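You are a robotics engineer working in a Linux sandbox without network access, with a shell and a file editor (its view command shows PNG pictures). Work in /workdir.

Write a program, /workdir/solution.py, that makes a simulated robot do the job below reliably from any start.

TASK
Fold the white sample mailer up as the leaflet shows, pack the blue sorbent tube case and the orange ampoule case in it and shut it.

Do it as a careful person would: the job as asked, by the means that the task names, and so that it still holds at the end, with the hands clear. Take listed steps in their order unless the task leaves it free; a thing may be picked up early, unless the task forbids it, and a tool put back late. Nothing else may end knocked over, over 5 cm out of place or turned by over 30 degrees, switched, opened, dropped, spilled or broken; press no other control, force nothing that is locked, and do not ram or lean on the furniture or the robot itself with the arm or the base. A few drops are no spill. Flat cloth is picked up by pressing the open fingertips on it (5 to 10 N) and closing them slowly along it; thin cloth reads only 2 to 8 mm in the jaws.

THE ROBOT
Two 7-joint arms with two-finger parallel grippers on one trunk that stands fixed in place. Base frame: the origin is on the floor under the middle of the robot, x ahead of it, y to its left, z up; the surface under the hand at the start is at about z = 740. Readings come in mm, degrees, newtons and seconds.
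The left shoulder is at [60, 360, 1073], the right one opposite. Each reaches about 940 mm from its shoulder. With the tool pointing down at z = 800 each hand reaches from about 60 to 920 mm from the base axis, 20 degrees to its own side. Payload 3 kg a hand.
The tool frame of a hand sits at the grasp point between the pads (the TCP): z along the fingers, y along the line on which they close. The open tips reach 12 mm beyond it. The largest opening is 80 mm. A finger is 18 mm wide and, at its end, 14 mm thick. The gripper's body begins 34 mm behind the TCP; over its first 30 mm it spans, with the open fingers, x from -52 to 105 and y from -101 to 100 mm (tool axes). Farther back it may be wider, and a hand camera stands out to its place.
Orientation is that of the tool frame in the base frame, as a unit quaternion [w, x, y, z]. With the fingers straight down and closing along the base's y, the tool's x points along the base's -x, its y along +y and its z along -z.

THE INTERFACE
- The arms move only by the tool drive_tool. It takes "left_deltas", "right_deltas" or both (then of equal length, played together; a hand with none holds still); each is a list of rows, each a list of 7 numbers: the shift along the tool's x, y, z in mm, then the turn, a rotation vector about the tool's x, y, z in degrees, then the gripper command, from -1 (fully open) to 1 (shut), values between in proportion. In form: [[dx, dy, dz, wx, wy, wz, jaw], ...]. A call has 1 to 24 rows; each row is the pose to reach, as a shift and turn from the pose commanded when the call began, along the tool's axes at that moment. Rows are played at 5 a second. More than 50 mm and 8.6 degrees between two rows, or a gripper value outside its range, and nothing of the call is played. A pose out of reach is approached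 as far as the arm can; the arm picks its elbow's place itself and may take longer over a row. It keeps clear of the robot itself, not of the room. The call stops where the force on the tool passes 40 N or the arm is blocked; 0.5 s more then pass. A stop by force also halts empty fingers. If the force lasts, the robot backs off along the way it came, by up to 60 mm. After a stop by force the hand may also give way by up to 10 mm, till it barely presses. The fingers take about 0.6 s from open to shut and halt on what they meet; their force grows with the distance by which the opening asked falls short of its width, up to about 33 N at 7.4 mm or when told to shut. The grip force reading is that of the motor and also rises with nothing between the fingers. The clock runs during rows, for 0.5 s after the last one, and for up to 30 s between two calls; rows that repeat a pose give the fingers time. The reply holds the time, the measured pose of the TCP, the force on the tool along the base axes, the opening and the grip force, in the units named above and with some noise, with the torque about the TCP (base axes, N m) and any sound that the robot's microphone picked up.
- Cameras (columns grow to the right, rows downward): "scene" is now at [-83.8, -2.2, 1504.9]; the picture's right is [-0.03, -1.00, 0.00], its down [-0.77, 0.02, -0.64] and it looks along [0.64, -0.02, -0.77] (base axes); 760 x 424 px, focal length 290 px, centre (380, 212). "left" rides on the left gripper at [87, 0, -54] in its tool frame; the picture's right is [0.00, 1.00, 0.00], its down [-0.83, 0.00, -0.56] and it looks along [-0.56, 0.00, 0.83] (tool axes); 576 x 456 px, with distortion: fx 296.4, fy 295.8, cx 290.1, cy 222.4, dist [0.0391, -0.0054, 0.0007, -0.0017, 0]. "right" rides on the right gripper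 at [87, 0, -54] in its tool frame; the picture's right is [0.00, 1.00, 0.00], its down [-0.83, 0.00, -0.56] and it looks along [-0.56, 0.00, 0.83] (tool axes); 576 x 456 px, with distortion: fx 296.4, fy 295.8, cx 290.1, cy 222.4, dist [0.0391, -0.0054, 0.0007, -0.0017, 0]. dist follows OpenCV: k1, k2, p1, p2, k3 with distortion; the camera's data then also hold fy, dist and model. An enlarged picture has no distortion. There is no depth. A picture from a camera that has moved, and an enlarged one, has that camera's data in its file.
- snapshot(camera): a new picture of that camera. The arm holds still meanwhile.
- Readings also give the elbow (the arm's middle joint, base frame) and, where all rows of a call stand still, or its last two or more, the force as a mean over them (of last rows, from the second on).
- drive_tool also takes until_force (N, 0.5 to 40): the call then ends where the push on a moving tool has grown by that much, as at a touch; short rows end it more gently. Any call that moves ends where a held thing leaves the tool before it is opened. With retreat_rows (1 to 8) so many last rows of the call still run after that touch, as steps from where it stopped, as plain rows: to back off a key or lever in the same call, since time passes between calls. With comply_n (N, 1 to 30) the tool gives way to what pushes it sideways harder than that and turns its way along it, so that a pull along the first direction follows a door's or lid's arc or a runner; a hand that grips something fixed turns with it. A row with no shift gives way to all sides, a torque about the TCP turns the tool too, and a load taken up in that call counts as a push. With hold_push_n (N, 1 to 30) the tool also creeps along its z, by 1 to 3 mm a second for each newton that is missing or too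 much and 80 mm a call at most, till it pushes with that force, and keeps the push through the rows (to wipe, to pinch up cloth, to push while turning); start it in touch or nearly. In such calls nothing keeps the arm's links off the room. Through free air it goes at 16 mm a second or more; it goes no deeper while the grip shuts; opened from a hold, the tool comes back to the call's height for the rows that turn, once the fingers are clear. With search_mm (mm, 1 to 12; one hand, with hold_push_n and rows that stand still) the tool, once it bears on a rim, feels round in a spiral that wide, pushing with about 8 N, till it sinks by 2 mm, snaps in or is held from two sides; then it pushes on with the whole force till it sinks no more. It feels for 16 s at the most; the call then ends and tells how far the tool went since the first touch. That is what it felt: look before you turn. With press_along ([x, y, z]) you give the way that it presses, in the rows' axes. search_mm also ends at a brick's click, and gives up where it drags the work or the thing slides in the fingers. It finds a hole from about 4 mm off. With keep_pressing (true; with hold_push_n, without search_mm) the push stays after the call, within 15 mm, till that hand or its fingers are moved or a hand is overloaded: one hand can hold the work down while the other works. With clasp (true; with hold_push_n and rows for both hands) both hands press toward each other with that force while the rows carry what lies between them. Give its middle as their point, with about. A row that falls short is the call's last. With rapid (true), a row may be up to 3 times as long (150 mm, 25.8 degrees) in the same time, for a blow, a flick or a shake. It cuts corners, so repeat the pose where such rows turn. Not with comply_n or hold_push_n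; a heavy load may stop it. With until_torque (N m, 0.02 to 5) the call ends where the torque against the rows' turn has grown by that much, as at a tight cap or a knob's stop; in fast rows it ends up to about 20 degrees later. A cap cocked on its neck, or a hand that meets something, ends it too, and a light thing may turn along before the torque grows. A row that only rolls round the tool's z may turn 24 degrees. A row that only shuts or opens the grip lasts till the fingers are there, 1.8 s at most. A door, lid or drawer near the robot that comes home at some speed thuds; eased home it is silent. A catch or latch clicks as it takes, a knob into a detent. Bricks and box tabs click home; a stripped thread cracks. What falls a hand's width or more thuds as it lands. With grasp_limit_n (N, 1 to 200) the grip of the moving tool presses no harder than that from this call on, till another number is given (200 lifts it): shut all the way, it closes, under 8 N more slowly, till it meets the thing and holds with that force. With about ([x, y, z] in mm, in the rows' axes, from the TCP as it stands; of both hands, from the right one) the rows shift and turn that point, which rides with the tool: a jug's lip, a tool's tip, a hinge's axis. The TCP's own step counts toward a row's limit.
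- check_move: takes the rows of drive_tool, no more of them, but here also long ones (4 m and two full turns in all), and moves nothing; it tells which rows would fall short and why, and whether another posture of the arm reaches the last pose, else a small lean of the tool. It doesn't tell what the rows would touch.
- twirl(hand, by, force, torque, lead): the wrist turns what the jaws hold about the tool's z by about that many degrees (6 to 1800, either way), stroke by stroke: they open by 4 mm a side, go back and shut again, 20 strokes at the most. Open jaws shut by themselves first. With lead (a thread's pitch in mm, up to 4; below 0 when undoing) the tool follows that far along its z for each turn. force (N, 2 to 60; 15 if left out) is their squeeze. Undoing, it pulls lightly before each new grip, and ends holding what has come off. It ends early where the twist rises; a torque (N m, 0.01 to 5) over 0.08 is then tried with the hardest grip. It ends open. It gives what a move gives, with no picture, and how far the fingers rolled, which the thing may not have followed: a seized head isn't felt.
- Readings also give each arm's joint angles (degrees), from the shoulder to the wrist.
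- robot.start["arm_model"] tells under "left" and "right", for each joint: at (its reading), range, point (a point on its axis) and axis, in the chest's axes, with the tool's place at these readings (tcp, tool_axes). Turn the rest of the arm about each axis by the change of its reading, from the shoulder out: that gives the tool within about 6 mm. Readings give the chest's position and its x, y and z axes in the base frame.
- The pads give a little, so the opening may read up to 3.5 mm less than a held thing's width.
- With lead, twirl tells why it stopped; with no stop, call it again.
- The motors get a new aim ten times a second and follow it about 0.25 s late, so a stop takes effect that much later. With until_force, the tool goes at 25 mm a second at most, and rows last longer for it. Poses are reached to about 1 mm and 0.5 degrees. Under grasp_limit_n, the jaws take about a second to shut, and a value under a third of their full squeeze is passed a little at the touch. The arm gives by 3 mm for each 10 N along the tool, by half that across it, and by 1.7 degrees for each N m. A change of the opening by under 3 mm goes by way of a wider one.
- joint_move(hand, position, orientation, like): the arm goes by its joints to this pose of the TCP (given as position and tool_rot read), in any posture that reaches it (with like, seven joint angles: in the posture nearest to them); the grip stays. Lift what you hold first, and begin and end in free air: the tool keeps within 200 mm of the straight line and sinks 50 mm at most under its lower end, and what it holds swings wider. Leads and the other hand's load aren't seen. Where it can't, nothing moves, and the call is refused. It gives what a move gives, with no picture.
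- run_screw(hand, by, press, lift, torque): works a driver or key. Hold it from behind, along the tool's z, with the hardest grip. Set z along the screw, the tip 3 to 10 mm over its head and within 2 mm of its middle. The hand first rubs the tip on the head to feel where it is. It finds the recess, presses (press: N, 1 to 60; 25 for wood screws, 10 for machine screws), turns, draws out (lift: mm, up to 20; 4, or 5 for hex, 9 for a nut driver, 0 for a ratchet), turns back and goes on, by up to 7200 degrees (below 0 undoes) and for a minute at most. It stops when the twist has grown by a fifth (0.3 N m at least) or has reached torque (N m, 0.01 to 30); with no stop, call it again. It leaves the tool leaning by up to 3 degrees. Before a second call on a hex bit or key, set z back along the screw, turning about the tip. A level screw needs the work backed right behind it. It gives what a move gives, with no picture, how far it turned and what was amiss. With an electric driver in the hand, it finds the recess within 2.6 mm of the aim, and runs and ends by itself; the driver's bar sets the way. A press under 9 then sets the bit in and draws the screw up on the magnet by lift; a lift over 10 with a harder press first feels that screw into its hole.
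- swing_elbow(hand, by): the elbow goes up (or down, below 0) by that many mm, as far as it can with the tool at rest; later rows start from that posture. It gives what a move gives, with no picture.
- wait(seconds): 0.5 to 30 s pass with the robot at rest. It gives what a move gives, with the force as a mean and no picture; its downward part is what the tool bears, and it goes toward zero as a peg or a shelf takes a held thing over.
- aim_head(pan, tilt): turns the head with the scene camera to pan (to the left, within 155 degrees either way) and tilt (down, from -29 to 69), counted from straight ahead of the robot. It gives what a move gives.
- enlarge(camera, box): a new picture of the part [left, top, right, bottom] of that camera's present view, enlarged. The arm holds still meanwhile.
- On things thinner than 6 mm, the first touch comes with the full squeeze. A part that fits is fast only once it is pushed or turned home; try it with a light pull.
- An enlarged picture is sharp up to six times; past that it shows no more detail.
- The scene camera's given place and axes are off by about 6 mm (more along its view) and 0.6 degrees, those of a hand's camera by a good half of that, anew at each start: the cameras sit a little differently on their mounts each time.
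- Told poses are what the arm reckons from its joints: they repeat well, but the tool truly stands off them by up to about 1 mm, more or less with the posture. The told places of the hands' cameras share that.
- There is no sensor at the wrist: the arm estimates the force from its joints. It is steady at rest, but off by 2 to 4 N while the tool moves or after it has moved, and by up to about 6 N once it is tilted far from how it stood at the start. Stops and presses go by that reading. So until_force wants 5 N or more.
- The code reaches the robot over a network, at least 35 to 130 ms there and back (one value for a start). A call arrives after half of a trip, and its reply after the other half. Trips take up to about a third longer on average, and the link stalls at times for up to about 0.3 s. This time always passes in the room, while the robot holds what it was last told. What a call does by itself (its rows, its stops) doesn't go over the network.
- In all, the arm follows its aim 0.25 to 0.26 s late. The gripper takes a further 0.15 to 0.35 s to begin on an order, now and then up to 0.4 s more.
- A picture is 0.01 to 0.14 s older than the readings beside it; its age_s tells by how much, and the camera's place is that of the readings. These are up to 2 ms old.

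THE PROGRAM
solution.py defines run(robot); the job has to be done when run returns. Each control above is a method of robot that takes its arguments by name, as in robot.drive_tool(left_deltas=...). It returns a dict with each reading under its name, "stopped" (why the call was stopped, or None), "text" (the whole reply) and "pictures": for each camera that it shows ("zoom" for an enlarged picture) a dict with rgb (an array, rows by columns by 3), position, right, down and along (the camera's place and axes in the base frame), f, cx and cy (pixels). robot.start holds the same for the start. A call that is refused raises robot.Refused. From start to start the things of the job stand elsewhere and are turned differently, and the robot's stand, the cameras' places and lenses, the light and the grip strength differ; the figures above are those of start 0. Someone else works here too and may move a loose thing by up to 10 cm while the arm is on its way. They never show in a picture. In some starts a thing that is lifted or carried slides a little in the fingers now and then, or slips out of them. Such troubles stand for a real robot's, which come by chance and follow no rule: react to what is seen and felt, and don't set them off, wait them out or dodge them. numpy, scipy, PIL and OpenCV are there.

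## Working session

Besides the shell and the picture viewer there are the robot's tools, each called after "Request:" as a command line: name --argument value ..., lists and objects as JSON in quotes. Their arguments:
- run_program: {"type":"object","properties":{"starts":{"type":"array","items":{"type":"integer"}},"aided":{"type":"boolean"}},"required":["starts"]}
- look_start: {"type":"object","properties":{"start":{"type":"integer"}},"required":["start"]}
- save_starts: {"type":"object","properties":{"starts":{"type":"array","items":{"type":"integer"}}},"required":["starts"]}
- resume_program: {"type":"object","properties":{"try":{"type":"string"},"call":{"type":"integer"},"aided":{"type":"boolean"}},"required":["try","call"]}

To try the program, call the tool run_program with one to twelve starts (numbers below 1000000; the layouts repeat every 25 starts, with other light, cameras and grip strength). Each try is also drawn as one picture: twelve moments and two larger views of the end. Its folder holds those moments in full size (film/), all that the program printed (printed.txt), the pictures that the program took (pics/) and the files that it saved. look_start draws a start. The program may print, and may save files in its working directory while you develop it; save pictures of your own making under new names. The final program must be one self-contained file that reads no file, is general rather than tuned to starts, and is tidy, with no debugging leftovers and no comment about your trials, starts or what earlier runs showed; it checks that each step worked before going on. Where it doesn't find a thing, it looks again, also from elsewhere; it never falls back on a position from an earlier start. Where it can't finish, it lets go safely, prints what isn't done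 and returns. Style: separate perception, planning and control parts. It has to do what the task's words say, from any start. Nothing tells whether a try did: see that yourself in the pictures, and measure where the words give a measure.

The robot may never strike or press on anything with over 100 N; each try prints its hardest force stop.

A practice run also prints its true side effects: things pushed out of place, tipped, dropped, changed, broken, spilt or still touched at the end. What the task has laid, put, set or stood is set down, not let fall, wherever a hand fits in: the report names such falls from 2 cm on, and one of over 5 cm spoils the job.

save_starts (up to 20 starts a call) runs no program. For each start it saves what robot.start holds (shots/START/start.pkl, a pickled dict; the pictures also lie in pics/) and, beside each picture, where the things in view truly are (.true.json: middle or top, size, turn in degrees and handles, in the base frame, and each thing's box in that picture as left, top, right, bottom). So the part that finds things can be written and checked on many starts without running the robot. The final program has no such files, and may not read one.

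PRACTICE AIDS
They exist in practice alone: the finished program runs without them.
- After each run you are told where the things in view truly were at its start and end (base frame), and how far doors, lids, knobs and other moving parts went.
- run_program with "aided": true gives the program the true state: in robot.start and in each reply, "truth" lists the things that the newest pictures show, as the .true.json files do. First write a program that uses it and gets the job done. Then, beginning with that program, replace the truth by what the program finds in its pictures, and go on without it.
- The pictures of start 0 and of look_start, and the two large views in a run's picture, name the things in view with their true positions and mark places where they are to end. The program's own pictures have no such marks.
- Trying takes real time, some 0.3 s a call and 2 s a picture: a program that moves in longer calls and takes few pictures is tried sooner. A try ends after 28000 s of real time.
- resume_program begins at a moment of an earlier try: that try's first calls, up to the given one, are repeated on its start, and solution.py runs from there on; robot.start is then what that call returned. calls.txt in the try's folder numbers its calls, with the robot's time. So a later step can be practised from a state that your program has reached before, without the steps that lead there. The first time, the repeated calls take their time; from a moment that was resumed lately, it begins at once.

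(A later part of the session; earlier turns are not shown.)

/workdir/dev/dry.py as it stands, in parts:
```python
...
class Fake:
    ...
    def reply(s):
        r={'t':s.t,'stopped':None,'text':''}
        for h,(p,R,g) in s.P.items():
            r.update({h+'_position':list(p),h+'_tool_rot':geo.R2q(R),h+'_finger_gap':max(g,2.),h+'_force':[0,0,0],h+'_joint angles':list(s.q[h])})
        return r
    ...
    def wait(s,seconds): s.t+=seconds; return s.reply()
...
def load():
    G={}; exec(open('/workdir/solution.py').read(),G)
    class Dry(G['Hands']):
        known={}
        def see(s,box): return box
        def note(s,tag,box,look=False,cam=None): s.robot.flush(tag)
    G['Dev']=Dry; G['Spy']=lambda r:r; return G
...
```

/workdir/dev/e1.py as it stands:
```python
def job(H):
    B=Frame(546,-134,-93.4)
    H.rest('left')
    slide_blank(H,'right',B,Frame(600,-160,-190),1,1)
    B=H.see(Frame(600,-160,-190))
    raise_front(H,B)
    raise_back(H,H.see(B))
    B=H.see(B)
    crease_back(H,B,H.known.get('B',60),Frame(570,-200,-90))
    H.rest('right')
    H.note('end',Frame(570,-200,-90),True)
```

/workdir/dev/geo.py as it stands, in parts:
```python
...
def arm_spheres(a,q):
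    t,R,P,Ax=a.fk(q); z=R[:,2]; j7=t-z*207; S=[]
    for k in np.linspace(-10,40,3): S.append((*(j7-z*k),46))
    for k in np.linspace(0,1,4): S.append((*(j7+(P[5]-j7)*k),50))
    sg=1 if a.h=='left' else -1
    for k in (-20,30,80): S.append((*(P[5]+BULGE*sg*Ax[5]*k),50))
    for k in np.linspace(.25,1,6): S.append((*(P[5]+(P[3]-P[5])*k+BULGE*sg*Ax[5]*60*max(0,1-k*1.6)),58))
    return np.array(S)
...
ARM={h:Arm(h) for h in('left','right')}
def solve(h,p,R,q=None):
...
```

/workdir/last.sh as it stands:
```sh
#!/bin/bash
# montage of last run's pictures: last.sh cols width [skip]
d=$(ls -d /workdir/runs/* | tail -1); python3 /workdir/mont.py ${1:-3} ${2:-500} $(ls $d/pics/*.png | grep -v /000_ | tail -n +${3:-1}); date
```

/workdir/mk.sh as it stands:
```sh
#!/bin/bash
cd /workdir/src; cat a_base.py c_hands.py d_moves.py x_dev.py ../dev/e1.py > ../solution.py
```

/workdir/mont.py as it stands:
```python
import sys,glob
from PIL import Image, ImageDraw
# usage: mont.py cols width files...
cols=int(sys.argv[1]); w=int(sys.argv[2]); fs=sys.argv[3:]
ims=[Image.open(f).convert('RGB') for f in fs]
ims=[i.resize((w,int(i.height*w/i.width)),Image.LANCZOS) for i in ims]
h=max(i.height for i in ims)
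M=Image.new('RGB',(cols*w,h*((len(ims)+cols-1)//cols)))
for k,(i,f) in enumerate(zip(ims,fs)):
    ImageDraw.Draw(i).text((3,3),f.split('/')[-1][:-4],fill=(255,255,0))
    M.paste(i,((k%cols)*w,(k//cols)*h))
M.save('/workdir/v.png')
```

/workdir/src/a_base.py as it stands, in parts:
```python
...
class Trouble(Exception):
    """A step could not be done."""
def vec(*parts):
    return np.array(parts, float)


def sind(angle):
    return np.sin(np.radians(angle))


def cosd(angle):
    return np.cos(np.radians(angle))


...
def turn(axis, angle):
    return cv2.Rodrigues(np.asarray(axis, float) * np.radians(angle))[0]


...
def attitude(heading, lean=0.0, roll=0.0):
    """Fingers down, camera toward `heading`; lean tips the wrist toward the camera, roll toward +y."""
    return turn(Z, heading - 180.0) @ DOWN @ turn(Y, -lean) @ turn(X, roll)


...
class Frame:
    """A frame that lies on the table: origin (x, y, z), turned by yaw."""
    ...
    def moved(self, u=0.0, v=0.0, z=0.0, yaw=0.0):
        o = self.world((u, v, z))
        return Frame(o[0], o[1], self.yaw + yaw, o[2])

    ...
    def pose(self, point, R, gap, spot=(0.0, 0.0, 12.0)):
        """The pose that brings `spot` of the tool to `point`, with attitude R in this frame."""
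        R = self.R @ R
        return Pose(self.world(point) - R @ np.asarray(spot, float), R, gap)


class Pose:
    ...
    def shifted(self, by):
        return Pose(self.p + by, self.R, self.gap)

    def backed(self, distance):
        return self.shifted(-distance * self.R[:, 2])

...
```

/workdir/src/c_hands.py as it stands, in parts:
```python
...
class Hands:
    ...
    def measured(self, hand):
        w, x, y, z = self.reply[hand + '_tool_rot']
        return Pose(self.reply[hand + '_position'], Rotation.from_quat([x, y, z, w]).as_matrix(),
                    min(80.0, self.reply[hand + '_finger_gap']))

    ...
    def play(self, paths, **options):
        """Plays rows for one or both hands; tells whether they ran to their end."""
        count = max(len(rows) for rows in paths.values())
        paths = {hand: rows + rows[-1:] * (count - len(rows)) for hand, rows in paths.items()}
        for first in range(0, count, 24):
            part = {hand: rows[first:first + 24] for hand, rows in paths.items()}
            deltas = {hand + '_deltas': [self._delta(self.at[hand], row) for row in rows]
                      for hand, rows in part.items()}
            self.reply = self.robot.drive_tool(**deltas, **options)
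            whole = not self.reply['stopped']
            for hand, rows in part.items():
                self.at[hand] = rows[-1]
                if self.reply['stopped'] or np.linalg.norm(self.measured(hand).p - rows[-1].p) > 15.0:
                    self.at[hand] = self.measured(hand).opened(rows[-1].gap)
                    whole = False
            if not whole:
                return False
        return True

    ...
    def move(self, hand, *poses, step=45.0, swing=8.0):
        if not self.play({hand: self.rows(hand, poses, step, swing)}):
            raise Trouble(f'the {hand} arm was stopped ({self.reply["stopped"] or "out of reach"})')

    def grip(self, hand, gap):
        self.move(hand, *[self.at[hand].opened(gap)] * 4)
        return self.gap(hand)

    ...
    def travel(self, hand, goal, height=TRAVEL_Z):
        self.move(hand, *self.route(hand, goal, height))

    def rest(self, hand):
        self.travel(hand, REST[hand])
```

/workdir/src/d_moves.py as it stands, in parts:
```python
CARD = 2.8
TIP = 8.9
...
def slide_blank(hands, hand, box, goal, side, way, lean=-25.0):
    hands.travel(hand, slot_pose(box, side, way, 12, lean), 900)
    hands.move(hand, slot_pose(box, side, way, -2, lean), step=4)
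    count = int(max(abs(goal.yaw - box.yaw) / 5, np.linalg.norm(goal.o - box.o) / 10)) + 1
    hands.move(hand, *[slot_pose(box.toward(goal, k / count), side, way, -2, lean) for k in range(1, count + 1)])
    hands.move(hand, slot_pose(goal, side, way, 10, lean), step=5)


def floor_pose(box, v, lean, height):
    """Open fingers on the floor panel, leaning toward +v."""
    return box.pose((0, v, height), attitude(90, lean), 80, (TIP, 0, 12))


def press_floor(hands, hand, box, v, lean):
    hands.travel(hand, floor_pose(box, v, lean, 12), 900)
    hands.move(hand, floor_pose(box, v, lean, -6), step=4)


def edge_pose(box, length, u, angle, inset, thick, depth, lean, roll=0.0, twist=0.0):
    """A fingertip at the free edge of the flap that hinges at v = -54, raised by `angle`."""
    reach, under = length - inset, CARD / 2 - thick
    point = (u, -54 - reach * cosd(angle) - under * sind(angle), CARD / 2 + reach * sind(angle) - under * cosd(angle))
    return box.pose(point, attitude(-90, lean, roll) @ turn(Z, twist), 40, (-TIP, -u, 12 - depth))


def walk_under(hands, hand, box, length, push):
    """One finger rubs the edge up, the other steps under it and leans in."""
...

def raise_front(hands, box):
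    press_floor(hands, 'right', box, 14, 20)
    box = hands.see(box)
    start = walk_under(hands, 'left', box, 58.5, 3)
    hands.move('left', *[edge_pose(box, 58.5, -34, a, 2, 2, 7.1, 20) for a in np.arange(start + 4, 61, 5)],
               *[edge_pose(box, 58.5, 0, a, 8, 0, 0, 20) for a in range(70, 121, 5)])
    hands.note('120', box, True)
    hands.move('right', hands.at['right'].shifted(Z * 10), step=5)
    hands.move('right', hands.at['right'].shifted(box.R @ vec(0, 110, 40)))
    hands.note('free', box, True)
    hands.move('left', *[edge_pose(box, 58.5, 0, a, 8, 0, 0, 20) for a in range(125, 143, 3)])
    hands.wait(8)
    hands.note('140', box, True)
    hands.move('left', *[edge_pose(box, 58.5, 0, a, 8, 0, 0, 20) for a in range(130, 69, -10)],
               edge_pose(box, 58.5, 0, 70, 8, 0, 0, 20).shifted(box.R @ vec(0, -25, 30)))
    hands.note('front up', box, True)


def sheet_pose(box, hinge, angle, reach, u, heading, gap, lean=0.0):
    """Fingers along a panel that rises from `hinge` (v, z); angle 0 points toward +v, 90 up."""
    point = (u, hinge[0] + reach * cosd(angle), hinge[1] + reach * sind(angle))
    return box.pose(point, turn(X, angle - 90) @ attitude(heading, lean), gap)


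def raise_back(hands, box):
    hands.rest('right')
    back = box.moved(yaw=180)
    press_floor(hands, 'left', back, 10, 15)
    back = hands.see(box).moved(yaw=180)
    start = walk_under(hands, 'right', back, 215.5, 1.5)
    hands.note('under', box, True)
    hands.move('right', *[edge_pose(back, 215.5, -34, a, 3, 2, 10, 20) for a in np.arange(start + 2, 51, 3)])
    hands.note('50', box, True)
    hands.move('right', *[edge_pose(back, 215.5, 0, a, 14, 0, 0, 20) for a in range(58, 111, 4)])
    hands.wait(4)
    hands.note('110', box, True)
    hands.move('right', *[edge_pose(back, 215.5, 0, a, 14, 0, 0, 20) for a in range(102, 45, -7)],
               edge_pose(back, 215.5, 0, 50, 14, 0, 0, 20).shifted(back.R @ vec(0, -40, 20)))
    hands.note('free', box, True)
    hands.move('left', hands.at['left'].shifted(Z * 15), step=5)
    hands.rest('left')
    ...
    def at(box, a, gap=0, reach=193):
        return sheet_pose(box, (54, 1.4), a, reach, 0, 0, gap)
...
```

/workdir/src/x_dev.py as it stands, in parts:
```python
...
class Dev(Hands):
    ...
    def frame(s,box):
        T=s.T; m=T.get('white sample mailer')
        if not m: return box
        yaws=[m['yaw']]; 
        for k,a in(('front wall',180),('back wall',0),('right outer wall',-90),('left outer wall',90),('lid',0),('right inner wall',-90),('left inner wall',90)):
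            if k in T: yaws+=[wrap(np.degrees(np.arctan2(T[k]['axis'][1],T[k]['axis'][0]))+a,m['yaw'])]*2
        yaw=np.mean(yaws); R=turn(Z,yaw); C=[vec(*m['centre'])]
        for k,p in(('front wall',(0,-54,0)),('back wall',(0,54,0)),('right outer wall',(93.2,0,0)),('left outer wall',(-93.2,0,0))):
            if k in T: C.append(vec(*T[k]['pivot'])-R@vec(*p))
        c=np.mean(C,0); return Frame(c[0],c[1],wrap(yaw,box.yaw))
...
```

Request:
run_program --starts '[0]' --aided true

```text
start 0: the program ran to its end; ended at 26 s after 12 calls; force stops 0; side effects: sample mailer is still touched; sample mailer back is still touched; picture: runs/026_start0/film.png
truly, at the start (base frame, mm): white sample mailer middle [546.0, -134.0, 741.0], turned -93.0 degrees; blue sorbent tube case middle [584.0, 268.0, 752.0], turned 52.0 degrees; white sample mailer inside top [550.0, -134.0, 743.0], turned -93.0 degrees; orange ampoule case middle [650.0, 215.0, 752.0], turned 52.0 degrees; grey post tray middle [617.0, 242.0, 744.0], turned 52.0 degrees; white sample mailer right back ear middle [621.0, -252.0, 741.0], turned to 0.0 degrees (shut 90.0, open 0.0); white sample mailer right outer wall middle [538.0, -257.0, 741.0], turned to -0.0 degrees (shut 90.0, open 0.0); white sample mailer right wall top middle [536.0, -290.0, 741.0], turned to 0.0 degrees (shut 90.0, open 0.0); white sample mailer right lid wing middle [705.0, -247.0, 741.0], turned to 0.0 degrees (shut 90.0, open 0.0); white sample mailer right inner wall middle [534.0, -322.0, 741.0], turned to 0.0 degrees (shut 90.0, open 0.0); white sample mailer back wall middle [629.0, -139.0, 741.0], turned to -0.0 degrees (shut 90.0, open 0.0); white sample mailer left inner wall middle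 [557.0, 54.0, 741.0], turned to 0.0 degrees (shut 90.0, open 0.0); white sample mailer right front ear middle [457.0, -242.0, 741.0], turned to -0.0 degrees (shut 90.0, open 0.0); white sample mailer lid middle [711.0, -144.0, 741.0], turned to -0.0 degrees (shut 90.0, open 0.0); white sample mailer left wall top middle [555.0, 22.0, 741.0], turned to 0.0 degrees (shut 90.0, open 0.0); white sample mailer front wall middle [462.0, -129.0, 741.0], turned to 0.0 degrees (shut 90.0, open 0.0)
truly, at the end (base frame, mm): white sample mailer middle [600.0, -157.0, 741.0], turned 174.0 degrees; blue sorbent tube case middle [584.0, 268.0, 752.0], turned 52.0 degrees; white sample mailer inside top [600.0, -161.0, 743.0], turned 174.0 degrees; orange ampoule case middle [650.0, 215.0, 752.0], turned 52.0 degrees; white sample mailer back wall middle [591.0, -241.0, 741.0], turned to 0.0 degrees (shut 90.0, open 0.0); white sample mailer front wall middle [609.0, -75.0, 742.0], turned to 0.1 degrees (shut 90.0, open 0.0); white sample mailer left outer wall middle [722.0, -171.0, 741.0], turned to 0.0 degrees (shut 90.0, open 0.0); white sample mailer left back ear middle [704.0, -252.0, 742.0], turned to 0.1 degrees (shut 90.0, open 0.0); white sample mailer left front ear middle [722.0, -88.0, 742.0], turned to 0.0 degrees (shut 90.0, open 0.0); white sample mailer right outer wall middle [478.0, -144.0, 742.0], turned to 0.1 degrees (shut 90.0, open 0.0); white sample mailer left wall top middle [755.0, -175.0, 742.0], turned to 0.0 degrees (shut 90.0, open 0.0); white sample mailer right back ear middle [478.0, -226.0, 742.0], turned to 0.1 degrees (shut 90.0, open 0.0); white sample mailer right front ear middle [496.0, -63.0, 742.0], turned to 0.1 degrees (shut 90.0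, open 0.0); white sample mailer lid middle [582.0, -322.0, 742.0], turned to -0.0 degrees (shut 90.0, open 0.0); white sample mailer right wall top middle [445.0, -140.0, 742.0], turned to -0.0 degrees (shut 90.0, open 0.0); white sample mailer left inner wall middle [787.0, -178.0, 742.0], turned to 0.0 degrees (shut 90.0, open 0.0)
truly, parts that move: white sample mailer right back ear turns from 90 (shut) to 0 (open) degrees: 0 at the start, 0 to 0.1 on the way, 0.1 at the end; white sample mailer right outer wall turns from 90 (shut) to 0 (open) degrees: -0 at the start, -0 to 0.1 on the way, 0.1 at the end; white sample mailer right wall top turns from 90 (shut) to 0 (open) degrees: 0 at the start, 0 to 0 on the way, -0 at the end; white sample mailer right lid wing turns from 90 (shut) to 0 (open) degrees: 0 at the start, 0 to 0.1 on the way, 0.1 at the end; white sample mailer right inner wall turns from 90 (shut) to 0 (open) degrees: 0 at the start, 0 to 0 on the way, -0 at the end; white sample mailer back wall turns from 90 (shut) to 0 (open) degrees: -0 at the start, -0 to -0 on the way, 0 at the end; white sample mailer left inner wall turns from 90 (shut) to 0 (open) degrees: 0 at the start, 0 to 0 on the way, 0 at the end; white sample mailer right front ear turns from 90 (shut) to 0 (open) degrees: -0 at the start, -0 to 0.1 on the way, 0.1 at the end
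   > 11 left hand out of reach, approached as far as the arm can: row 12 (row 12: the arm would meet the other arm; short by 33.0 mm and 1.0 degrees)
TROUBLE the left arm was stopped (out of reach)
[11] trouble t=25 l:e[0. 0. 0.] F[-2.3  0.6  0.5] g40.0 r:e[0.5 0.8 8.6] F[ 1.7 -6.8 22.2] g80.0
      box [-42.6  20. ] -13.2 z0 tilt0  ?T,ri,lw,rw
```

```bash
cd /workdir; cat $(ls -d runs/* | tail -1)/printed.txt; ./last.sh 4 400
```

```text
   > 11 left hand out of reach, approached as far as the arm can: row 12 (row 12: the arm would meet the other arm; short by 33.0 mm and 1.0 degrees)
TROUBLE the left arm was stopped (out of reach)
[11] trouble t=25 l:e[0. 0. 0.] F[-2.3  0.6  0.5] g40.0 r:e[0.5 0.8 8.6] F[ 1.7 -6.8 22.2] g80.0
      box [-42.6  20. ] -13.2 z0 tilt0  ?T,ri,lw,rw
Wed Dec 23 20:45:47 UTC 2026
```

View /workdir/v.png

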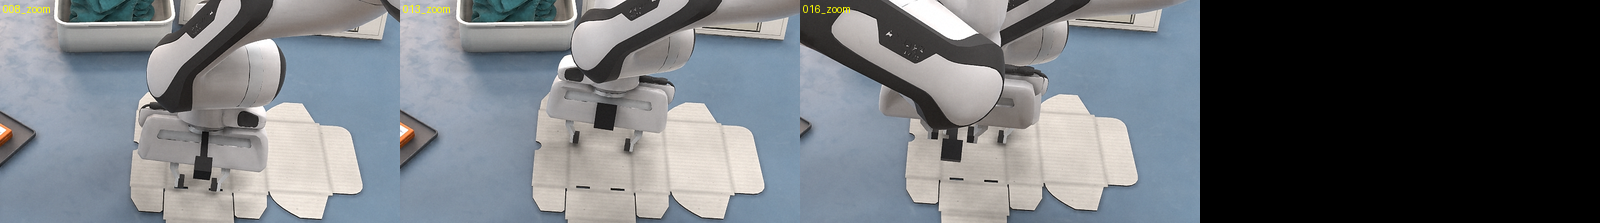

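```bash
cd /workdir; sed -i "s/('right outer wall',-90),('left outer wall',90),('lid',0),('right inner wall',-90),('left inner wall',90)/('right outer wall',90),('left outer wall',-90),('lid',0),('right inner wall',90),('left inner wall',-90)/" src/x_dev.py; ./mk.sh
```

```text
(no output)
```

Request:
run_program --starts '[0]' --aided true

```text
start 0: the program ran to its end; ended at 127 s after 64 calls; force stops 0; side effects: none; picture: runs/027_start0/film.png
truly, at the start (base frame, mm): white sample mailer middle [546.0, -134.0, 741.0], turned -93.0 degrees; blue sorbent tube case middle [584.0, 268.0, 752.0], turned 52.0 degrees; white sample mailer inside top [550.0, -134.0, 743.0], turned -93.0 degrees; orange ampoule case middle [650.0, 215.0, 752.0], turned 52.0 degrees; grey post tray middle [617.0, 242.0, 744.0], turned 52.0 degrees; white sample mailer right back ear middle [621.0, -252.0, 741.0], turned to 0.0 degrees (shut 90.0, open 0.0); white sample mailer right outer wall middle [538.0, -257.0, 741.0], turned to -0.0 degrees (shut 90.0, open 0.0); white sample mailer right wall top middle [536.0, -290.0, 741.0], turned to 0.0 degrees (shut 90.0, open 0.0); white sample mailer right lid wing middle [705.0, -247.0, 741.0], turned to 0.0 degrees (shut 90.0, open 0.0); white sample mailer right inner wall middle [534.0, -322.0, 741.0], turned to 0.0 degrees (shut 90.0, open 0.0); white sample mailer back wall middle [629.0, -139.0, 741.0], turned to -0.0 degrees (shut 90.0, open 0.0); white sample mailer left inner wall middle [557.0, 54.0, 741.0], turned to 0.0 degrees (shut 90.0, open 0.0); white sample mailer right front ear middle [457.0, -242.0, 741.0], turned to -0.0 degrees (shut 90.0, open 0.0); white sample mailer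 lid middle [711.0, -144.0, 741.0], turned to -0.0 degrees (shut 90.0, open 0.0); white sample mailer left wall top middle [555.0, 22.0, 741.0], turned to 0.0 degrees (shut 90.0, open 0.0); white sample mailer front wall middle [462.0, -129.0, 741.0], turned to 0.0 degrees (shut 90.0, open 0.0)
truly, at the end (base frame, mm): white sample mailer middle [537.0, -207.0, 741.0], turned -90.0 degrees; blue sorbent tube case middle [584.0, 268.0, 752.0], turned 52.0 degrees; white sample mailer inside top [541.0, -207.0, 743.0], turned -90.0 degrees; orange ampoule case middle [650.0, 215.0, 752.0], turned 52.0 degrees; white sample mailer right front ear middle [468.0, -320.0, 766.0], turned to 0.1 degrees (shut 90.0, open 0.0); white sample mailer right inner wall middle [536.0, -395.0, 742.0], turned to -0.0 degrees (shut 90.0, open 0.0); white sample mailer right lid wing middle [638.0, -311.0, 836.0], turned to 0.1 degrees (shut 90.0, open 0.0); white sample mailer right wall top middle [536.0, -363.0, 742.0], turned to -0.0 degrees (shut 90.0, open 0.0); white sample mailer right outer wall middle [536.0, -330.0, 742.0], turned to 0.1 degrees (shut 90.0, open 0.0); grey post tray middle [617.0, 242.0, 744.0], turned 52.0 degrees; white sample mailer right back ear middle [610.0, -321.0, 762.0], turned to 0.1 degrees (shut 90.0, open 0.0); white sample mailer tuck flap middle [648.0, -207.0, 914.0], turned to -0.4 degrees (shut 90.0, open 0.0); white sample mailer front wall middle [467.0, -207.0, 766.0], turned to 58.7 degrees (shut 90.0, open 0.0); white sample mailer lid middle [638.0, -207.0, 836.0], turned to 36.8 degrees (shut 90.0, open 0.0); white sample mailer back wall middle [611.0, -207.0, 763.0], turned to 46.0 degrees (shut 90.0, open 0.0)
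truly, parts that move: white sample mailer right back ear turns from 90 (shut) to 0 (open) degrees: 0 at the start, 0 to 0.1 on the way, 0.1 at the end; white sample mailer right outer wall turns from 90 (shut) to 0 (open) degrees: -0 at the start, -0 to 0.5 on the way, 0.1 at the end; white sample mailer right wall top turns from 90 (shut) to 0 (open) degrees: 0 at the start, 0 to 0 on the way, -0 at the end; white sample mailer right lid wing turns from 90 (shut) to 0 (open) degrees: 0 at the start, 0 to 0.1 on the way, 0.1 at the end; white sample mailer right inner wall turns from 90 (shut) to 0 (open) degrees: 0 at the start, 0 to 0 on the way, -0 at the end; white sample mailer back wall turns from 90 (shut) to 0 (open) degrees: -0 at the start, -0 to 87.9 on the way, 46 at the end; white sample mailer left inner wall turns from 90 (shut) to 0 (open) degrees: 0 at the start, 0 to 0 on the way, 0 at the end; white sample mailer right front ear turns from 90 (shut) to 0 (open) degrees: -0 at the start, -0 to 0.1 on the way, 0.1 at the end
F=63 ?T,lt,li,ri
[21] 140 t=48 l:e[ 0.3 -0.1 -0.2] F[ 0.7 -1.4  1.6] g40.0 r:e[ 0.7  0.8 -0.1] F[-0.3 -0.2 -0.8] g80.0
      box [-1.6 63.2] 0.0 z1 tilt0 F=59 ?T,lt,li,ri
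[23] front up t=50 l:e[ 0.3 -0.2 -0.7] F[ 0.1 -0.8  2. ] g40.0 r:e[ 0.5  1.  -0.3] F[-1.6 -0.2 -0.7] g80.0
      box [-1.6 63.2] 0.0 z1 tilt0 F=59 ?T,lt,li,ri
[31] down t=64 l:e[ 1.5 -0.7  8.8] F[-2.2  2.2 14.3] g80.0 r:e[-0.4 -0.8  0.1] F[-0.8 -0.2  1.3] g40.0
[32] push t=65 l:e[ 1.5 -0.8  8.8] F[-1.3  2.1 14.6] g80.0 r:e[-0.4 -1.8  0.7] F[ 0.9 -2.8  1.9] g40.1
[33] lift t=67 l:e[ 1.5 -0.8  8.8] F[-2.1  3.1 14.3] g80.0 r:e[-0.8 -1.4  0.9] F[ 0.2 -1.9  0.2] g40.1
[34] lean t=69 l:e[ 1.8 -0.3  8.8] F[-2.7  4.  14.2] g80.0 r:e[-0.5 -1.8  0.7] F[ 1.8 -5.9 -0.5] g40.0
[34] under t=69 l:e[-1.8  0.3  8.8] F[ 2.7 -4.  14.2] g80.0 r:e[0.5 1.8 0.7] F[-1.8  5.9 -0.5] g40.0
      box [-1.5  0.4] 0.0 z0 tilt0 F=59 B=3 L=3 ?lt,li,rt,ri
[36] 50 t=73 l:e[-2.1 -0.1  9. ] F[ 1.  -1.4 13.5] g80.0 r:e[ 1.   0.8 -0. ] F[-2.   0.6 -2. ] g40.0
      box [-1.4 -0.2] 0.0 z0 tilt0 F=59 B=28 L=25 T=6 ?lt,li,rt,ri
   > 38 right hand out of reach, approached as far as the arm can: row 14 (row 14: the arm would meet the other arm; short by 7.0 mm and 0.0 degrees)
   > 38 the left wrist leant on something, up to 9 N
   > 39 the left wrist leant on something, up to 9 N
[39] 110 t=81 l:e[-2.4 -0.2  8.9] F[ 3.  -0.2 13.9] g80.0 r:e[0.  9.9 3.5] F[0.1 8.8 2.1] g40.1
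      box [-2. -0.] 0.0 z0 tilt0 F=59 B=88 L=26 ?lt,li,rt,ri
   > 41 the left wrist leant on something, up to 8 N
[41] free t=83 l:e[-2.4 -0.1  8.9] F[-0.4 -2.7 12.5] g80.0 r:e[0.5 7.2 2.2] F[-0.2 -0.6 -2.8] g40.0
      box [-2. -0.] 0.0 z0 tilt0 F=59 B=45 L=12 T=1 ?li,ri,lw,rw
[48] pinched t=97 r:e[0.8 7.1 2.1] F[-2.7  1.1 -2.6] g2.3
      box [0. 0.] 0.0 z6 tilt6 F=59 B=42 L=10 T=-1 ?lfe,rfe,li,ri
[50] 100 t=99 r:e[-0.1  6.7  4.7] F[0.1 0.3 5.6] g2.3
      box [ -1.6 -26.9] 0.0 z0 tilt0 F=59 B=72 L=25 T=4 ?lt,li,rt,ri
[52] 120 t=102 r:e[-0.3  5.7  4.6] F[ 0.9 -1.3  7.9] g2.4
      box [ -1.4 -27.1] 0.0 z0 tilt0 F=59 B=74 L=52 T=-4 ?lt,li,rt,ri
[54] 142 t=104 r:e[0.1 6.5 4.8] F[ 1.1 -1.5  7.3] g2.4
      box [ -1.2 -27.5] 0.0 z0 tilt0 F=59 B=84 L=70 T=-10 ?lt,li,rt,ri
[57] back t=115 r:e[0.9 6.5 1.8] F[-0.  -0.9  0.1] g2.3
      box [ -0.3 -26. ] 0.0 z5 tilt4 F=59 B=46 L=36 ?lfe,rfe,li,ri
[61] placed t=123 
      box [  6.8 -33.2] 0.0 z0 tilt0 F=59 B=46 L=37 ?lt,li,rt,ri
[63] end t=127 
      box [  6.9 -33.2] 0.0 z0 tilt0 F=59 B=46 L=37 ?lfe,lbe,lo,lt,li,lw
```

```bash
cd /workdir; ./last.sh 4 400
```

```text
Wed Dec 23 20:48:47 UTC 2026
```

View /workdir/v.png

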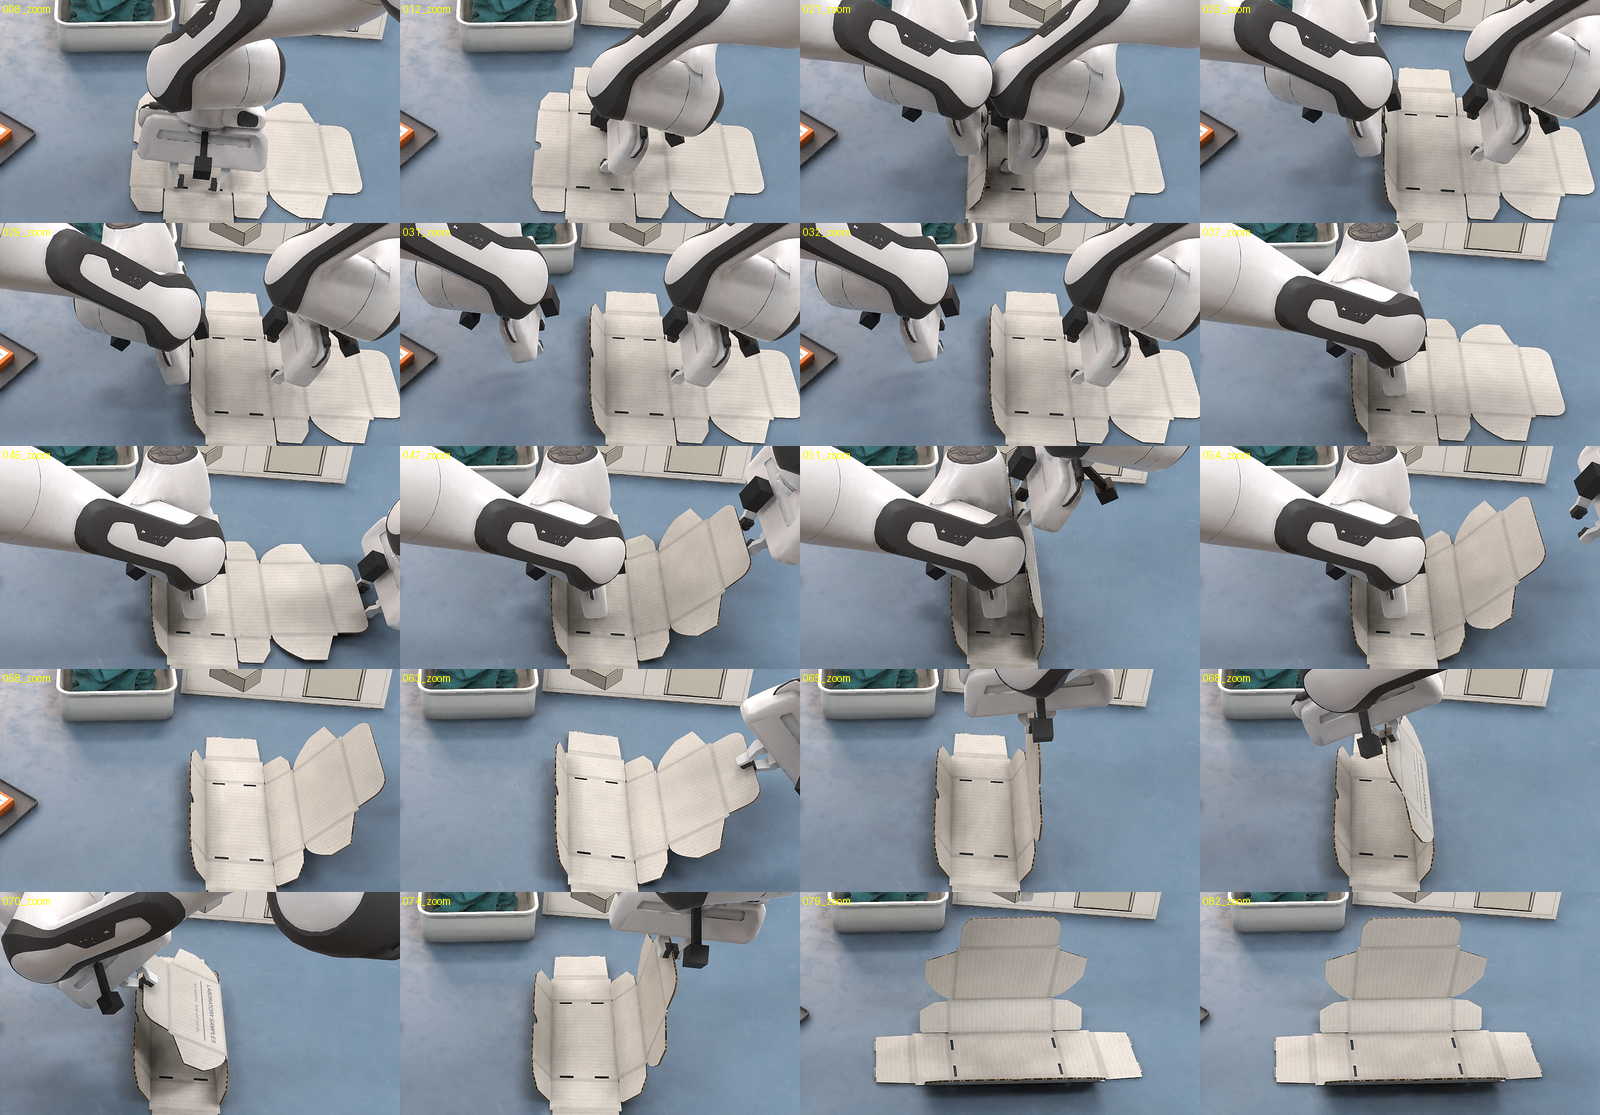

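```bash
cd /workdir; head -14 runs/027_start0/printed.txt; cat > dev/t1.py <<'E'
from dry import *
import pickle
L=pickle.load(open('/workdir/runs/027_start0/log.pkl','rb'))
for r in L:
  if r['n'] in (4,11,13,16,17,31,36,39,48,52,54,61):
    s=str(r['n'])
    q={h:np.array(r[h+'_joint angles']) for h in('left','right')}
    for h in q:
        q2=geo.solve(h,np.array(r[h+'_position']),geo.q2R(r[h+'_tool_rot']))[0]; s+=f' {q[h].round().astype(int)} q3m={q2[2]:.0f}'
    S={h:geo.arm_spheres(geo.ARM[h],q[h]) for h in q}; a,b=S['left'],S['right']
    d=np.linalg.norm(a[:,None,:3]-b[None,:,:3],axis=2)-a[:,3:]-b[:,3]; i=np.unravel_index(d.argmin(),d.shape)
    print(s,d.min().round(),int(i[0]),int(i[1]))
E
cd dev; python3 t1.py
```

```text
[11] down t=25 l:e[ 0.2 -0.   0.9] F[-0.6  0.  -0.1] g40.0 r:e[-0.6  0.8  8.6] F[ 5.6 -0.1 20.3] g80.0
[12] push t=27 l:e[ 0.2 -2.4  0.1] F[ 0.2 -6.3  1.5] g40.0 r:e[-0.6  0.8  8.6] F[ 5.6  0.1 19.6] g80.0
[13] lift t=28 l:e[ 0.2 -2.3 -0.8] F[-1.  -6.8 -1.5] g39.9 r:e[-0.7  0.8  8.6] F[ 5.4  0.8 20.6] g80.0
[14] lean t=30 l:e[-0.8 -3.3 -0.8] F[-1.6 -8.2 -0.6] g40.0 r:e[-1.2  1.5  8.5] F[ 3.7  3.5 20.4] g80.0
[15] 120 t=35 l:e[ 0.2 -0.5  1.7] F[ 1.1 -3.5  3.8] g40.0 r:e[-1.3  1.6  8.5] F[ 3.  3. 20.] g80.0
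      box [-0.9  1.1] 0.0 z0 tilt0 F=118 ?T,li,ri,rw
[18] free t=37 l:e[-0.2  0.4 -0.2] F[ 0.  -0.4  0.3] g40.0 r:e[ 0.7  0.7 -0. ] F[-0.5 -1.8 -2.4] g80.0
      box [-1.5 49.5] 0.0 z1 tilt0 F=63 ?T,lt,li,ri
[21] 140 t=48 l:e[ 0.3 -0.1 -0.2] F[ 0.7 -1.4  1.6] g40.0 r:e[ 0.7  0.8 -0.1] F[-0.3 -0.2 -0.8] g80.0
      box [-1.6 63.2] 0.0 z1 tilt0 F=59 ?T,lt,li,ri
[23] front up t=50 l:e[ 0.3 -0.2 -0.7] F[ 0.1 -0.8  2. ] g40.0 r:e[ 0.5  1.  -0.3] F[-1.6 -0.2 -0.7] g80.0
      box [-1.6 63.2] 0.0 z1 tilt0 F=59 ?T,lt,li,ri
[31] down t=64 l:e[ 1.5 -0.7  8.8] F[-2.2  2.2 14.3] g80.0 r:e[-0.4 -0.8  0.1] F[-0.8 -0.2  1.3] g40.0
[32] push t=65 l:e[ 1.5 -0.8  8.8] F[-1.3  2.1 14.6] g80.0 r:e[-0.4 -1.8  0.7] F[ 0.9 -2.8  1.9] g40.1
4 [  4 -29   1 153   0  57   4] q3m=0 [ 12  35  10 119   9  49  24] q3m=0 373.0 9 9
11 [ 24  50  12  94 -14  37 -50] q3m=0 [ -9  39  26 124  14  14 -86] q3m=0 37.0 9 9
13 [ 24  52  14  88 -12  47 -53] q3m=0 [ -9  39  26 124  14  14 -86] q3m=0 18.0 9 9
17 [ 16  52  27  92  -5  30 -60] q3m=0 [ -9  39  26 124  14  14 -86] q3m=0 5.0 9 9
31 [ 31  68  22  65 -12  41 -50] q3m=0 [-41  35  21 128 -32  22 -80] q3m=0 186.0 9 9
36 [ 31  68  22  65 -12  41 -50] q3m=0 [-75  25  63 133  -4  38 -95] q3m=-0 200.0 9 9
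39 [ 30  68  22  65 -12  41 -50] q3m=0 [-56  21  66 131   0  35 -75] q3m=0 105.0 2 0
48 [ -2 -29   7 153   4  57   2] q3m=0 [-74  32  56 128  25  47 -33] q3m=-0 669.0 9 10
52 [ -2 -29   7 153   4  57   2] q3m=0 [-10  30  41 107 -45  77  58] q3m=0 294.0 9 9
54 [ -2 -29   7 153   4  57   2] q3m=0 [ 13  50  31  84 -54 102  64] q3m=0 251.0 9 9
61 [ -2 -29   7 153   4  57   2] q3m=0 [-43  30  66 106 -27  67 -57] q3m=0 383.0 9 9
```

```bash
cd /workdir; python3 - <<'E'
s=open('src/c_hands.py').read()
s=s.replace("""            whole = not self.reply['stopped']
            for hand, rows in part.items():
                self.at[hand] = rows[-1]
                if self.reply['stopped'] or np.linalg.norm(self.measured(hand).p - rows[-1].p) > 15.0:
""","""            whole = True
            for hand, rows in part.items():
                self.at[hand] = rows[-1]
                if self.reply['stopped'] or f'{hand} hand out of reach' in self.reply['text']:
""")
open('src/c_hands.py','w').write(s)
s=open('src/d_moves.py').read()
s=s[:s.index('def raise_front')]+'''def raise_front(hands, box):
    def arc(*angles):
        return [edge_pose(box, 58.5, 0, a, 8, 0, 0, 20) for a in angles]
    press_floor(hands, 'right', box, 10, 20)
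    box = hands.see(box)
    start = walk_under(hands, 'left', box, 58.5, 3)
    away = edge_pose(box, 58.5, 0, 45, -8, 0, 8, 20)
    hands.move('left', *[edge_pose(box, 58.5, -34, a, 2, 2, 7.1, 20) for a in np.arange(start + 4, 61, 5)],
               *arc(*range(70, 106, 5), 90, 75), away)
    hands.move('right', hands.at['right'].shifted(Z * 15), step=5)
    hands.move('right', floor_pose(box, 95, 15, 12))
    hands.move('right', floor_pose(box, 95, 15, -4), step=4)
    hands.note('second hold', box, True)
    hands.move('left', edge_pose(box, 58.5, -34, 50, 2, 2, 7.1, 20), edge_pose(box, 58.5, -34, 60, 2, 2, 7.1, 20),
               *arc(*range(70, 146, 5)))
    hands.wait(8)
    hands.note('145', box, True)
    hands.move('left', *arc(*range(135, 74, -10)), arc(70)[0].shifted(box.R @ vec(0, -15, 30)))
    hands.move('right', hands.at['right'].shifted(Z * 15), step=5)
    hands.note('front up', box, True)


def wall_pose(box, u, heading, angle, gap, lean=0.0, reach=33.0):
    """Fingers astride the front wall, which stands at `angle`."""
    point = (u, -54 - reach * cosd(angle), CARD / 2 + reach * sind(angle))
    return box.pose(point, turn(X, 90 - angle) @ attitude(heading, lean), gap)


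def pinch_front(hands, hand, box, u, heading, angle, lean=0.0):
    hands.travel(hand, wall_pose(box, u, heading, angle, 40, lean).backed(45), 900)
    hands.move(hand, wall_pose(box, u, heading, angle, 40, lean), step=15)
    if not 1.0 < hands.grip(hand, 0) < 6.0:
        raise Trouble('the front wall is not in the fingers')


def flap_pose(box, side, height):
    return box.pose((side * 178, 0, height), attitude(90 - 90 * side, 20), 60, (TIP, 0, 12))


def lid_push_pose(box, angle, reach=195.0, u=20.0):
    point = (u, 54 + reach * cosd(angle) + 1.4 * sind(angle), CARD / 2 + reach * sind(angle) - 1.4 * cosd(angle))
    return box.pose(point, attitude(-90, -np.clip(105 - angle, 15, 55)), 50, (TIP, 0, 12))


def raise_back(hands, box, front):
    pinch_front(hands, 'left', box, -30, 0, front)
    hands.note('pinched', box, True)
    under = lid_push_pose(box, 9.5, 197)
    hands.travel('right', under.shifted(box.R @ vec(0, 60, 10)), 900)
    hands.move('left', wall_pose(box.moved(z=2), -30, 0, front - 26, 0), swing=4)
    hands.note('tilted', box, True)
    hands.move('right', under, step=15)
    hands.move('left', wall_pose(box.moved(z=1), -30, 0, front - 9, 0), swing=3)
    hands.grip('left', 40)
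    hands.move('left', hands.at['left'].backed(45))
    hands.note('resting', box, True)
    hands.travel('left', flap_pose(box, 1, 35), 880)
    hands.move('left', flap_pose(box, 1, -6), step=4)
    hands.note('held', box, True)
    for part in (range(13, 36, 3), range(39, 70, 4), range(71, 112, 4), range(114, 147, 4)):
        hands.move('right', *[lid_push_pose(box, a, np.interp(a, (10, 35), (197, 200))) for a in part])
        hands.note(part[-1], box, True)
    hands.wait(8)
    hands.note('held', box, True)
    hands.move('right', *[lid_push_pose(box, a, 200) for a in range(139, 70, -7)])
    hands.move('left', hands.at['left'].shifted(Z * 15), step=5)
    hands.note('back up', box, True)


'''
open('src/d_moves.py','w').write(s)
E
cat > dev/e1.py <<'E'
def job(H):
    B=Frame(546,-134,-93.4)
    H.rest('left')
    slide_blank(H,'right',B,Frame(620,-160,-197),1,1)
    H.B=B=H.see(Frame(620,-160,-195))
    raise_front(H,B)
    B=H.see(B)
    raise_back(H,B,H.known.get('F',84))
    H.rest('right'); H.rest('left')
    H.note('end',B,True)
E
./mk.sh; python3 dev/dry.py
```

```text
down t=26 arms=-20()
push t=28 arms=-25()
lift t=29 arms=-43()
lean t=32 arms=-45()
second hold t=40 hands=15(block/block) arms=-40()
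145 t=52 arms=-19()
front up t=56 arms=-12()
pinched t=63 hands=14(body/block) arms=-20()
tilted t=73 hands=14(body/block) arms=-12()
111 t=92 r:joint=13(q7)
146 t=95 r:joint=12(q7)
back up t=107 r:joint=12(q7)
115.3
```

```bash
cd /workdir; python3 - <<'E'
s=open('src/d_moves.py').read()
s=s.replace("""    pinch_front(hands, 'left', box, -30, 0, front)
    hands.note('pinched', box, True)
    under = lid_push_pose(box, 9.5, 197)
    hands.travel('right', under.shifted(box.R @ vec(0, 60, 10)), 900)
""","""    under = lid_push_pose(box, 9.5, 197)
    hands.travel('right', under.shifted(box.R @ vec(0, 60, 10)), 850)
    pinch_front(hands, 'left', box, -30, 0, front)
    hands.note('pinched', box, True)
""")
open('src/d_moves.py','w').write(s)
E
./mk.sh; python3 dev/dry.py
```

```text
down t=26 arms=-20()
push t=28 arms=-25()
lift t=29 arms=-43()
lean t=32 arms=-45()
second hold t=40 hands=15(block/block) arms=-40()
145 t=52 arms=-19()
front up t=56 arms=-12()
111 t=92 r:joint=13(q7)
146 t=94 r:joint=12(q7)
back up t=106 r:joint=12(q7)
114.69999999999999
```

Request:
run_program --starts '[0]' --aided true

```text
start 0: the program ran to its end; ended at 118 s after 58 calls; force stops 0; side effects: none; picture: runs/028_start0/film.png
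truly, at the start (base frame, mm): white sample mailer middle [546.0, -134.0, 741.0], turned -93.0 degrees; blue sorbent tube case middle [584.0, 268.0, 752.0], turned 52.0 degrees; white sample mailer inside top [550.0, -134.0, 743.0], turned -93.0 degrees; orange ampoule case middle [650.0, 215.0, 752.0], turned 52.0 degrees; grey post tray middle [617.0, 242.0, 744.0], turned 52.0 degrees; white sample mailer right back ear middle [621.0, -252.0, 741.0], turned to 0.0 degrees (shut 90.0, open 0.0); white sample mailer right outer wall middle [538.0, -257.0, 741.0], turned to -0.0 degrees (shut 90.0, open 0.0); white sample mailer right wall top middle [536.0, -290.0, 741.0], turned to 0.0 degrees (shut 90.0, open 0.0); white sample mailer right lid wing middle [705.0, -247.0, 741.0], turned to 0.0 degrees (shut 90.0, open 0.0); white sample mailer right inner wall middle [534.0, -322.0, 741.0], turned to 0.0 degrees (shut 90.0, open 0.0); white sample mailer back wall middle [629.0, -139.0, 741.0], turned to -0.0 degrees (shut 90.0, open 0.0); white sample mailer left inner wall middle [557.0, 54.0, 741.0], turned to 0.0 degrees (shut 90.0, open 0.0); white sample mailer right front ear middle [457.0, -242.0, 741.0], turned to -0.0 degrees (shut 90.0, open 0.0); white sample mailer lid middle [711.0, -144.0, 741.0], turned to -0.0 degrees (shut 90.0, open 0.0); white sample mailer left wall top middle [555.0, 22.0, 741.0], turned to 0.0 degrees (shut 90.0, open 0.0); white sample mailer front wall middle [462.0, -129.0, 741.0], turned to 0.0 degrees (shut 90.0, open 0.0)
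truly, at the end (base frame, mm): white sample mailer middle [620.0, -159.0, 742.0], turned 167.0 degrees; blue sorbent tube case middle [584.0, 268.0, 752.0], turned 52.0 degrees; white sample mailer inside top [619.0, -163.0, 743.0], turned 167.0 degrees; orange ampoule case middle [650.0, 215.0, 752.0], turned 52.0 degrees; white sample mailer tuck flap middle [564.0, -396.0, 742.0], turned to -0.0 degrees (shut 90.0, open 0.0); white sample mailer right lid wing middle [481.0, -297.0, 742.0], turned to 0.1 degrees (shut 90.0, open 0.0); grey post tray middle [617.0, 242.0, 744.0], turned 52.0 degrees; white sample mailer lid middle [582.0, -320.0, 742.0], turned to 0.2 degrees (shut 90.0, open 0.0); white sample mailer right back ear middle [491.0, -213.0, 742.0], turned to 0.2 degrees (shut 90.0, open 0.0); white sample mailer left lid wing middle [683.0, -344.0, 742.0], turned to 0.2 degrees (shut 90.0, open 0.0); white sample mailer back wall middle [601.0, -240.0, 742.0], turned to -0.0 degrees (shut 90.0, open 0.0)
truly, parts that move: white sample mailer right back ear turns from 90 (shut) to 0 (open) degrees: 0 at the start, 0 to 0.2 on the way, 0.2 at the end; white sample mailer right outer wall turns from 90 (shut) to 0 (open) degrees: -0 at the start, -0 to 0.1 on the way, 0 at the end; white sample mailer right wall top turns from 90 (shut) to 0 (open) degrees: 0 at the start, -0.5 to 0 on the way, -0.5 at the end; white sample mailer right lid wing turns from 90 (shut) to 0 (open) degrees: 0 at the start, 0 to 0.1 on the way, 0.1 at the end; white sample mailer right inner wall turns from 90 (shut) to 0 (open) degrees: 0 at the start, 0 to 0.6 on the way, 0.5 at the end; white sample mailer back wall turns from 90 (shut) to 0 (open) degrees: -0 at the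 start, -0 to 0.2 on the way, -0 at the end; white sample mailer left inner wall turns from 90 (shut) to 0 (open) degrees: 0 at the start, 0 to 0 on the way, 0 at the end; white sample mailer right front ear turns from 90 (shut) to 0 (open) degrees: -0 at the start, -9 to 0.1 on the way, -0.9 at the end
0.7 -1.9  0.3] g40.0 r:e[0.1 0.5 8.5] F[ 5.5  1.  20. ] g80.0
[12] push t=27 l:e[ 0.3 -2.6  0.5] F[ 2.4 -6.8  2. ] g40.3 r:e[0.1 0.5 8.5] F[ 5.4  1.4 19.4] g80.0
[13] lift t=29 l:e[ 0.2 -2.7 -0.3] F[-1.3 -4.7 -1.2] g39.8 r:e[-0.2  0.6  8.5] F[ 5.   1.5 20.1] g80.0
[14] lean t=31 l:e[-0.5 -3.6 -0.1] F[ -0.2 -10.3  -2.2] g39.9 r:e[-0.4  1.1  8.5] F[ 4.3  4.9 19.8] g80.0
[18] second hold t=39 l:e[ 0.6 -0.2  0.4] F[ 1.3 -1.   1.4] g40.0 r:e[0.1 1.  6.5] F[ 5.9  1.3 16.7] g80.0
      box [-1.   0.6] -0.1 z1 tilt0 F=48 ?lt,li,rt,ri
[21] 145 t=52 l:e[-0.6 -2.8  1.8] F[ 1.1 -6.8  4.2] g40.1 r:e[-1.1  1.8  6.6] F[ 4.3  4.4 16.8] g80.0
      box [-1.8  1.4] -0.6 z1 tilt0 F=141 lfe=-9 rfe=-9 ?lt,li,rt,ri
[24] front up t=56 l:e[ 0.3  0.5 -0.1] F[-0.5  0.1  2.4] g40.0 r:e[ 0.7  0.3 -0.2] F[-0.1 -0.2 -0.4] g80.0
      box [-1.5  1.1] -0.1 z1 tilt0 F=83 ?lt,li,rt,ri
[31] pinched t=71 l:e[-0.1  0.4 -0.6] F[0.3 0.9 1.9] g2.8 r:e[0.5 0.5 0.1] F[-0.7 -0.7 -3.9] g50.0
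      box [-0.3  0.5] 0.1 z1 tilt0 F=83 ?rbe,rt,ri,lw
[33] tilted t=73 l:e[ 0.2  0.5 -0.2] F[ 0.1 -1.1  1. ] g2.8 r:e[0.4 0.6 0.1] F[ 0.5 -1.8 -3.4] g50.0
      box [ 0.5 -0.5] 0.0 z2 tilt0 F=57 ?rbe,rt,ri,lw
[38] resting t=80 l:e[-0.3 -0.1 -0.4] F[-0.8 -0.6  0.4] g39.7 r:e[0.4 0.8 0.6] F[-1.7  0.6 -4. ] g50.0
      box [ 0.2 -0.1] 0.1 z1 tilt0 F=74 ?lbe,rbe,rt,ri
[41] held t=85 l:e[-0.3  0.2  8.8] F[ 4.2 -6.2 21. ] g59.8 r:e[0.6 0.6 0.8] F[-1.8 -0.8 -3. ] g50.0
      box [ 0.3 -0.1] 0.1 z1 tilt0 F=74 ?lfe,lo,lt,li
[43] 34 t=87 l:e[-0.3  0.3  8.8] F[ 2.1 -5.9 19.5] g59.8 r:e[0.4 0.2 0.2] F[-1.  -1.4 -3.9] g50.0
      box [ 0.3 -0.1] 0.1 z1 tilt0 F=74 ?lfe,lo,lt,li
[45] 67 t=90 l:e[-0.4  0.3  8.8] F[ 3.2 -5.8 21.5] g59.8 r:e[ 0.4  0.9 -0. ] F[-0.6 -0.2 -2.1] g50.0
      box [ 0.3 -0.1] 0.1 z1 tilt0 F=74 ?lfe,lo,lt,li
[47] 111 t=93 l:e[-0.4  0.4  8.8] F[ 4.3 -5.6 19.8] g59.8 r:e[ 0.1  0.3 -1. ] F[-1.  -0.5 -1.6] g50.0
      box [ 0.2 -0.1] 0.1 z1 tilt0 F=74 ?T,lt,li,lw
[49] 146 t=96 l:e[-0.4  0.5  8.8] F[ 2.6 -5.  21.6] g59.8 r:e[0.4 0.5 0.1] F[-1.2  1.2  0.8] g50.0
      box [ 0.2 -0.1] 0.1 z1 tilt0 F=74 ?T,lbe,li,lw
[51] held t=104 l:e[-0.6  0.5  8.8] F[ 2.2 -5.1 21.2] g59.8 r:e[ 0.4  0.7 -0.8] F[-1.6  0.8 -0.8] g50.0
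      box [-0.   0.2] 0.1 z1 tilt0 F=74 ?T,lbe,li,lw
[54] back up t=108 l:e[ 0.  -0.1 -1. ] F[-1.9 -1.4 -0.7] g59.7 r:e[ 0.3  0.8 -0.7] F[-1.2  2.  -1.7] g50.0
      box [ 0.3 -0.1] 0.1 z1 tilt0 F=74 ?lfe,lo,lt,li
[57] end t=118 
      box [ 0.2 -0. ] 0.1 z1 tilt0  ?F,lfe,rfe,lbe,lo,lt,li,ro,rt,ri
```

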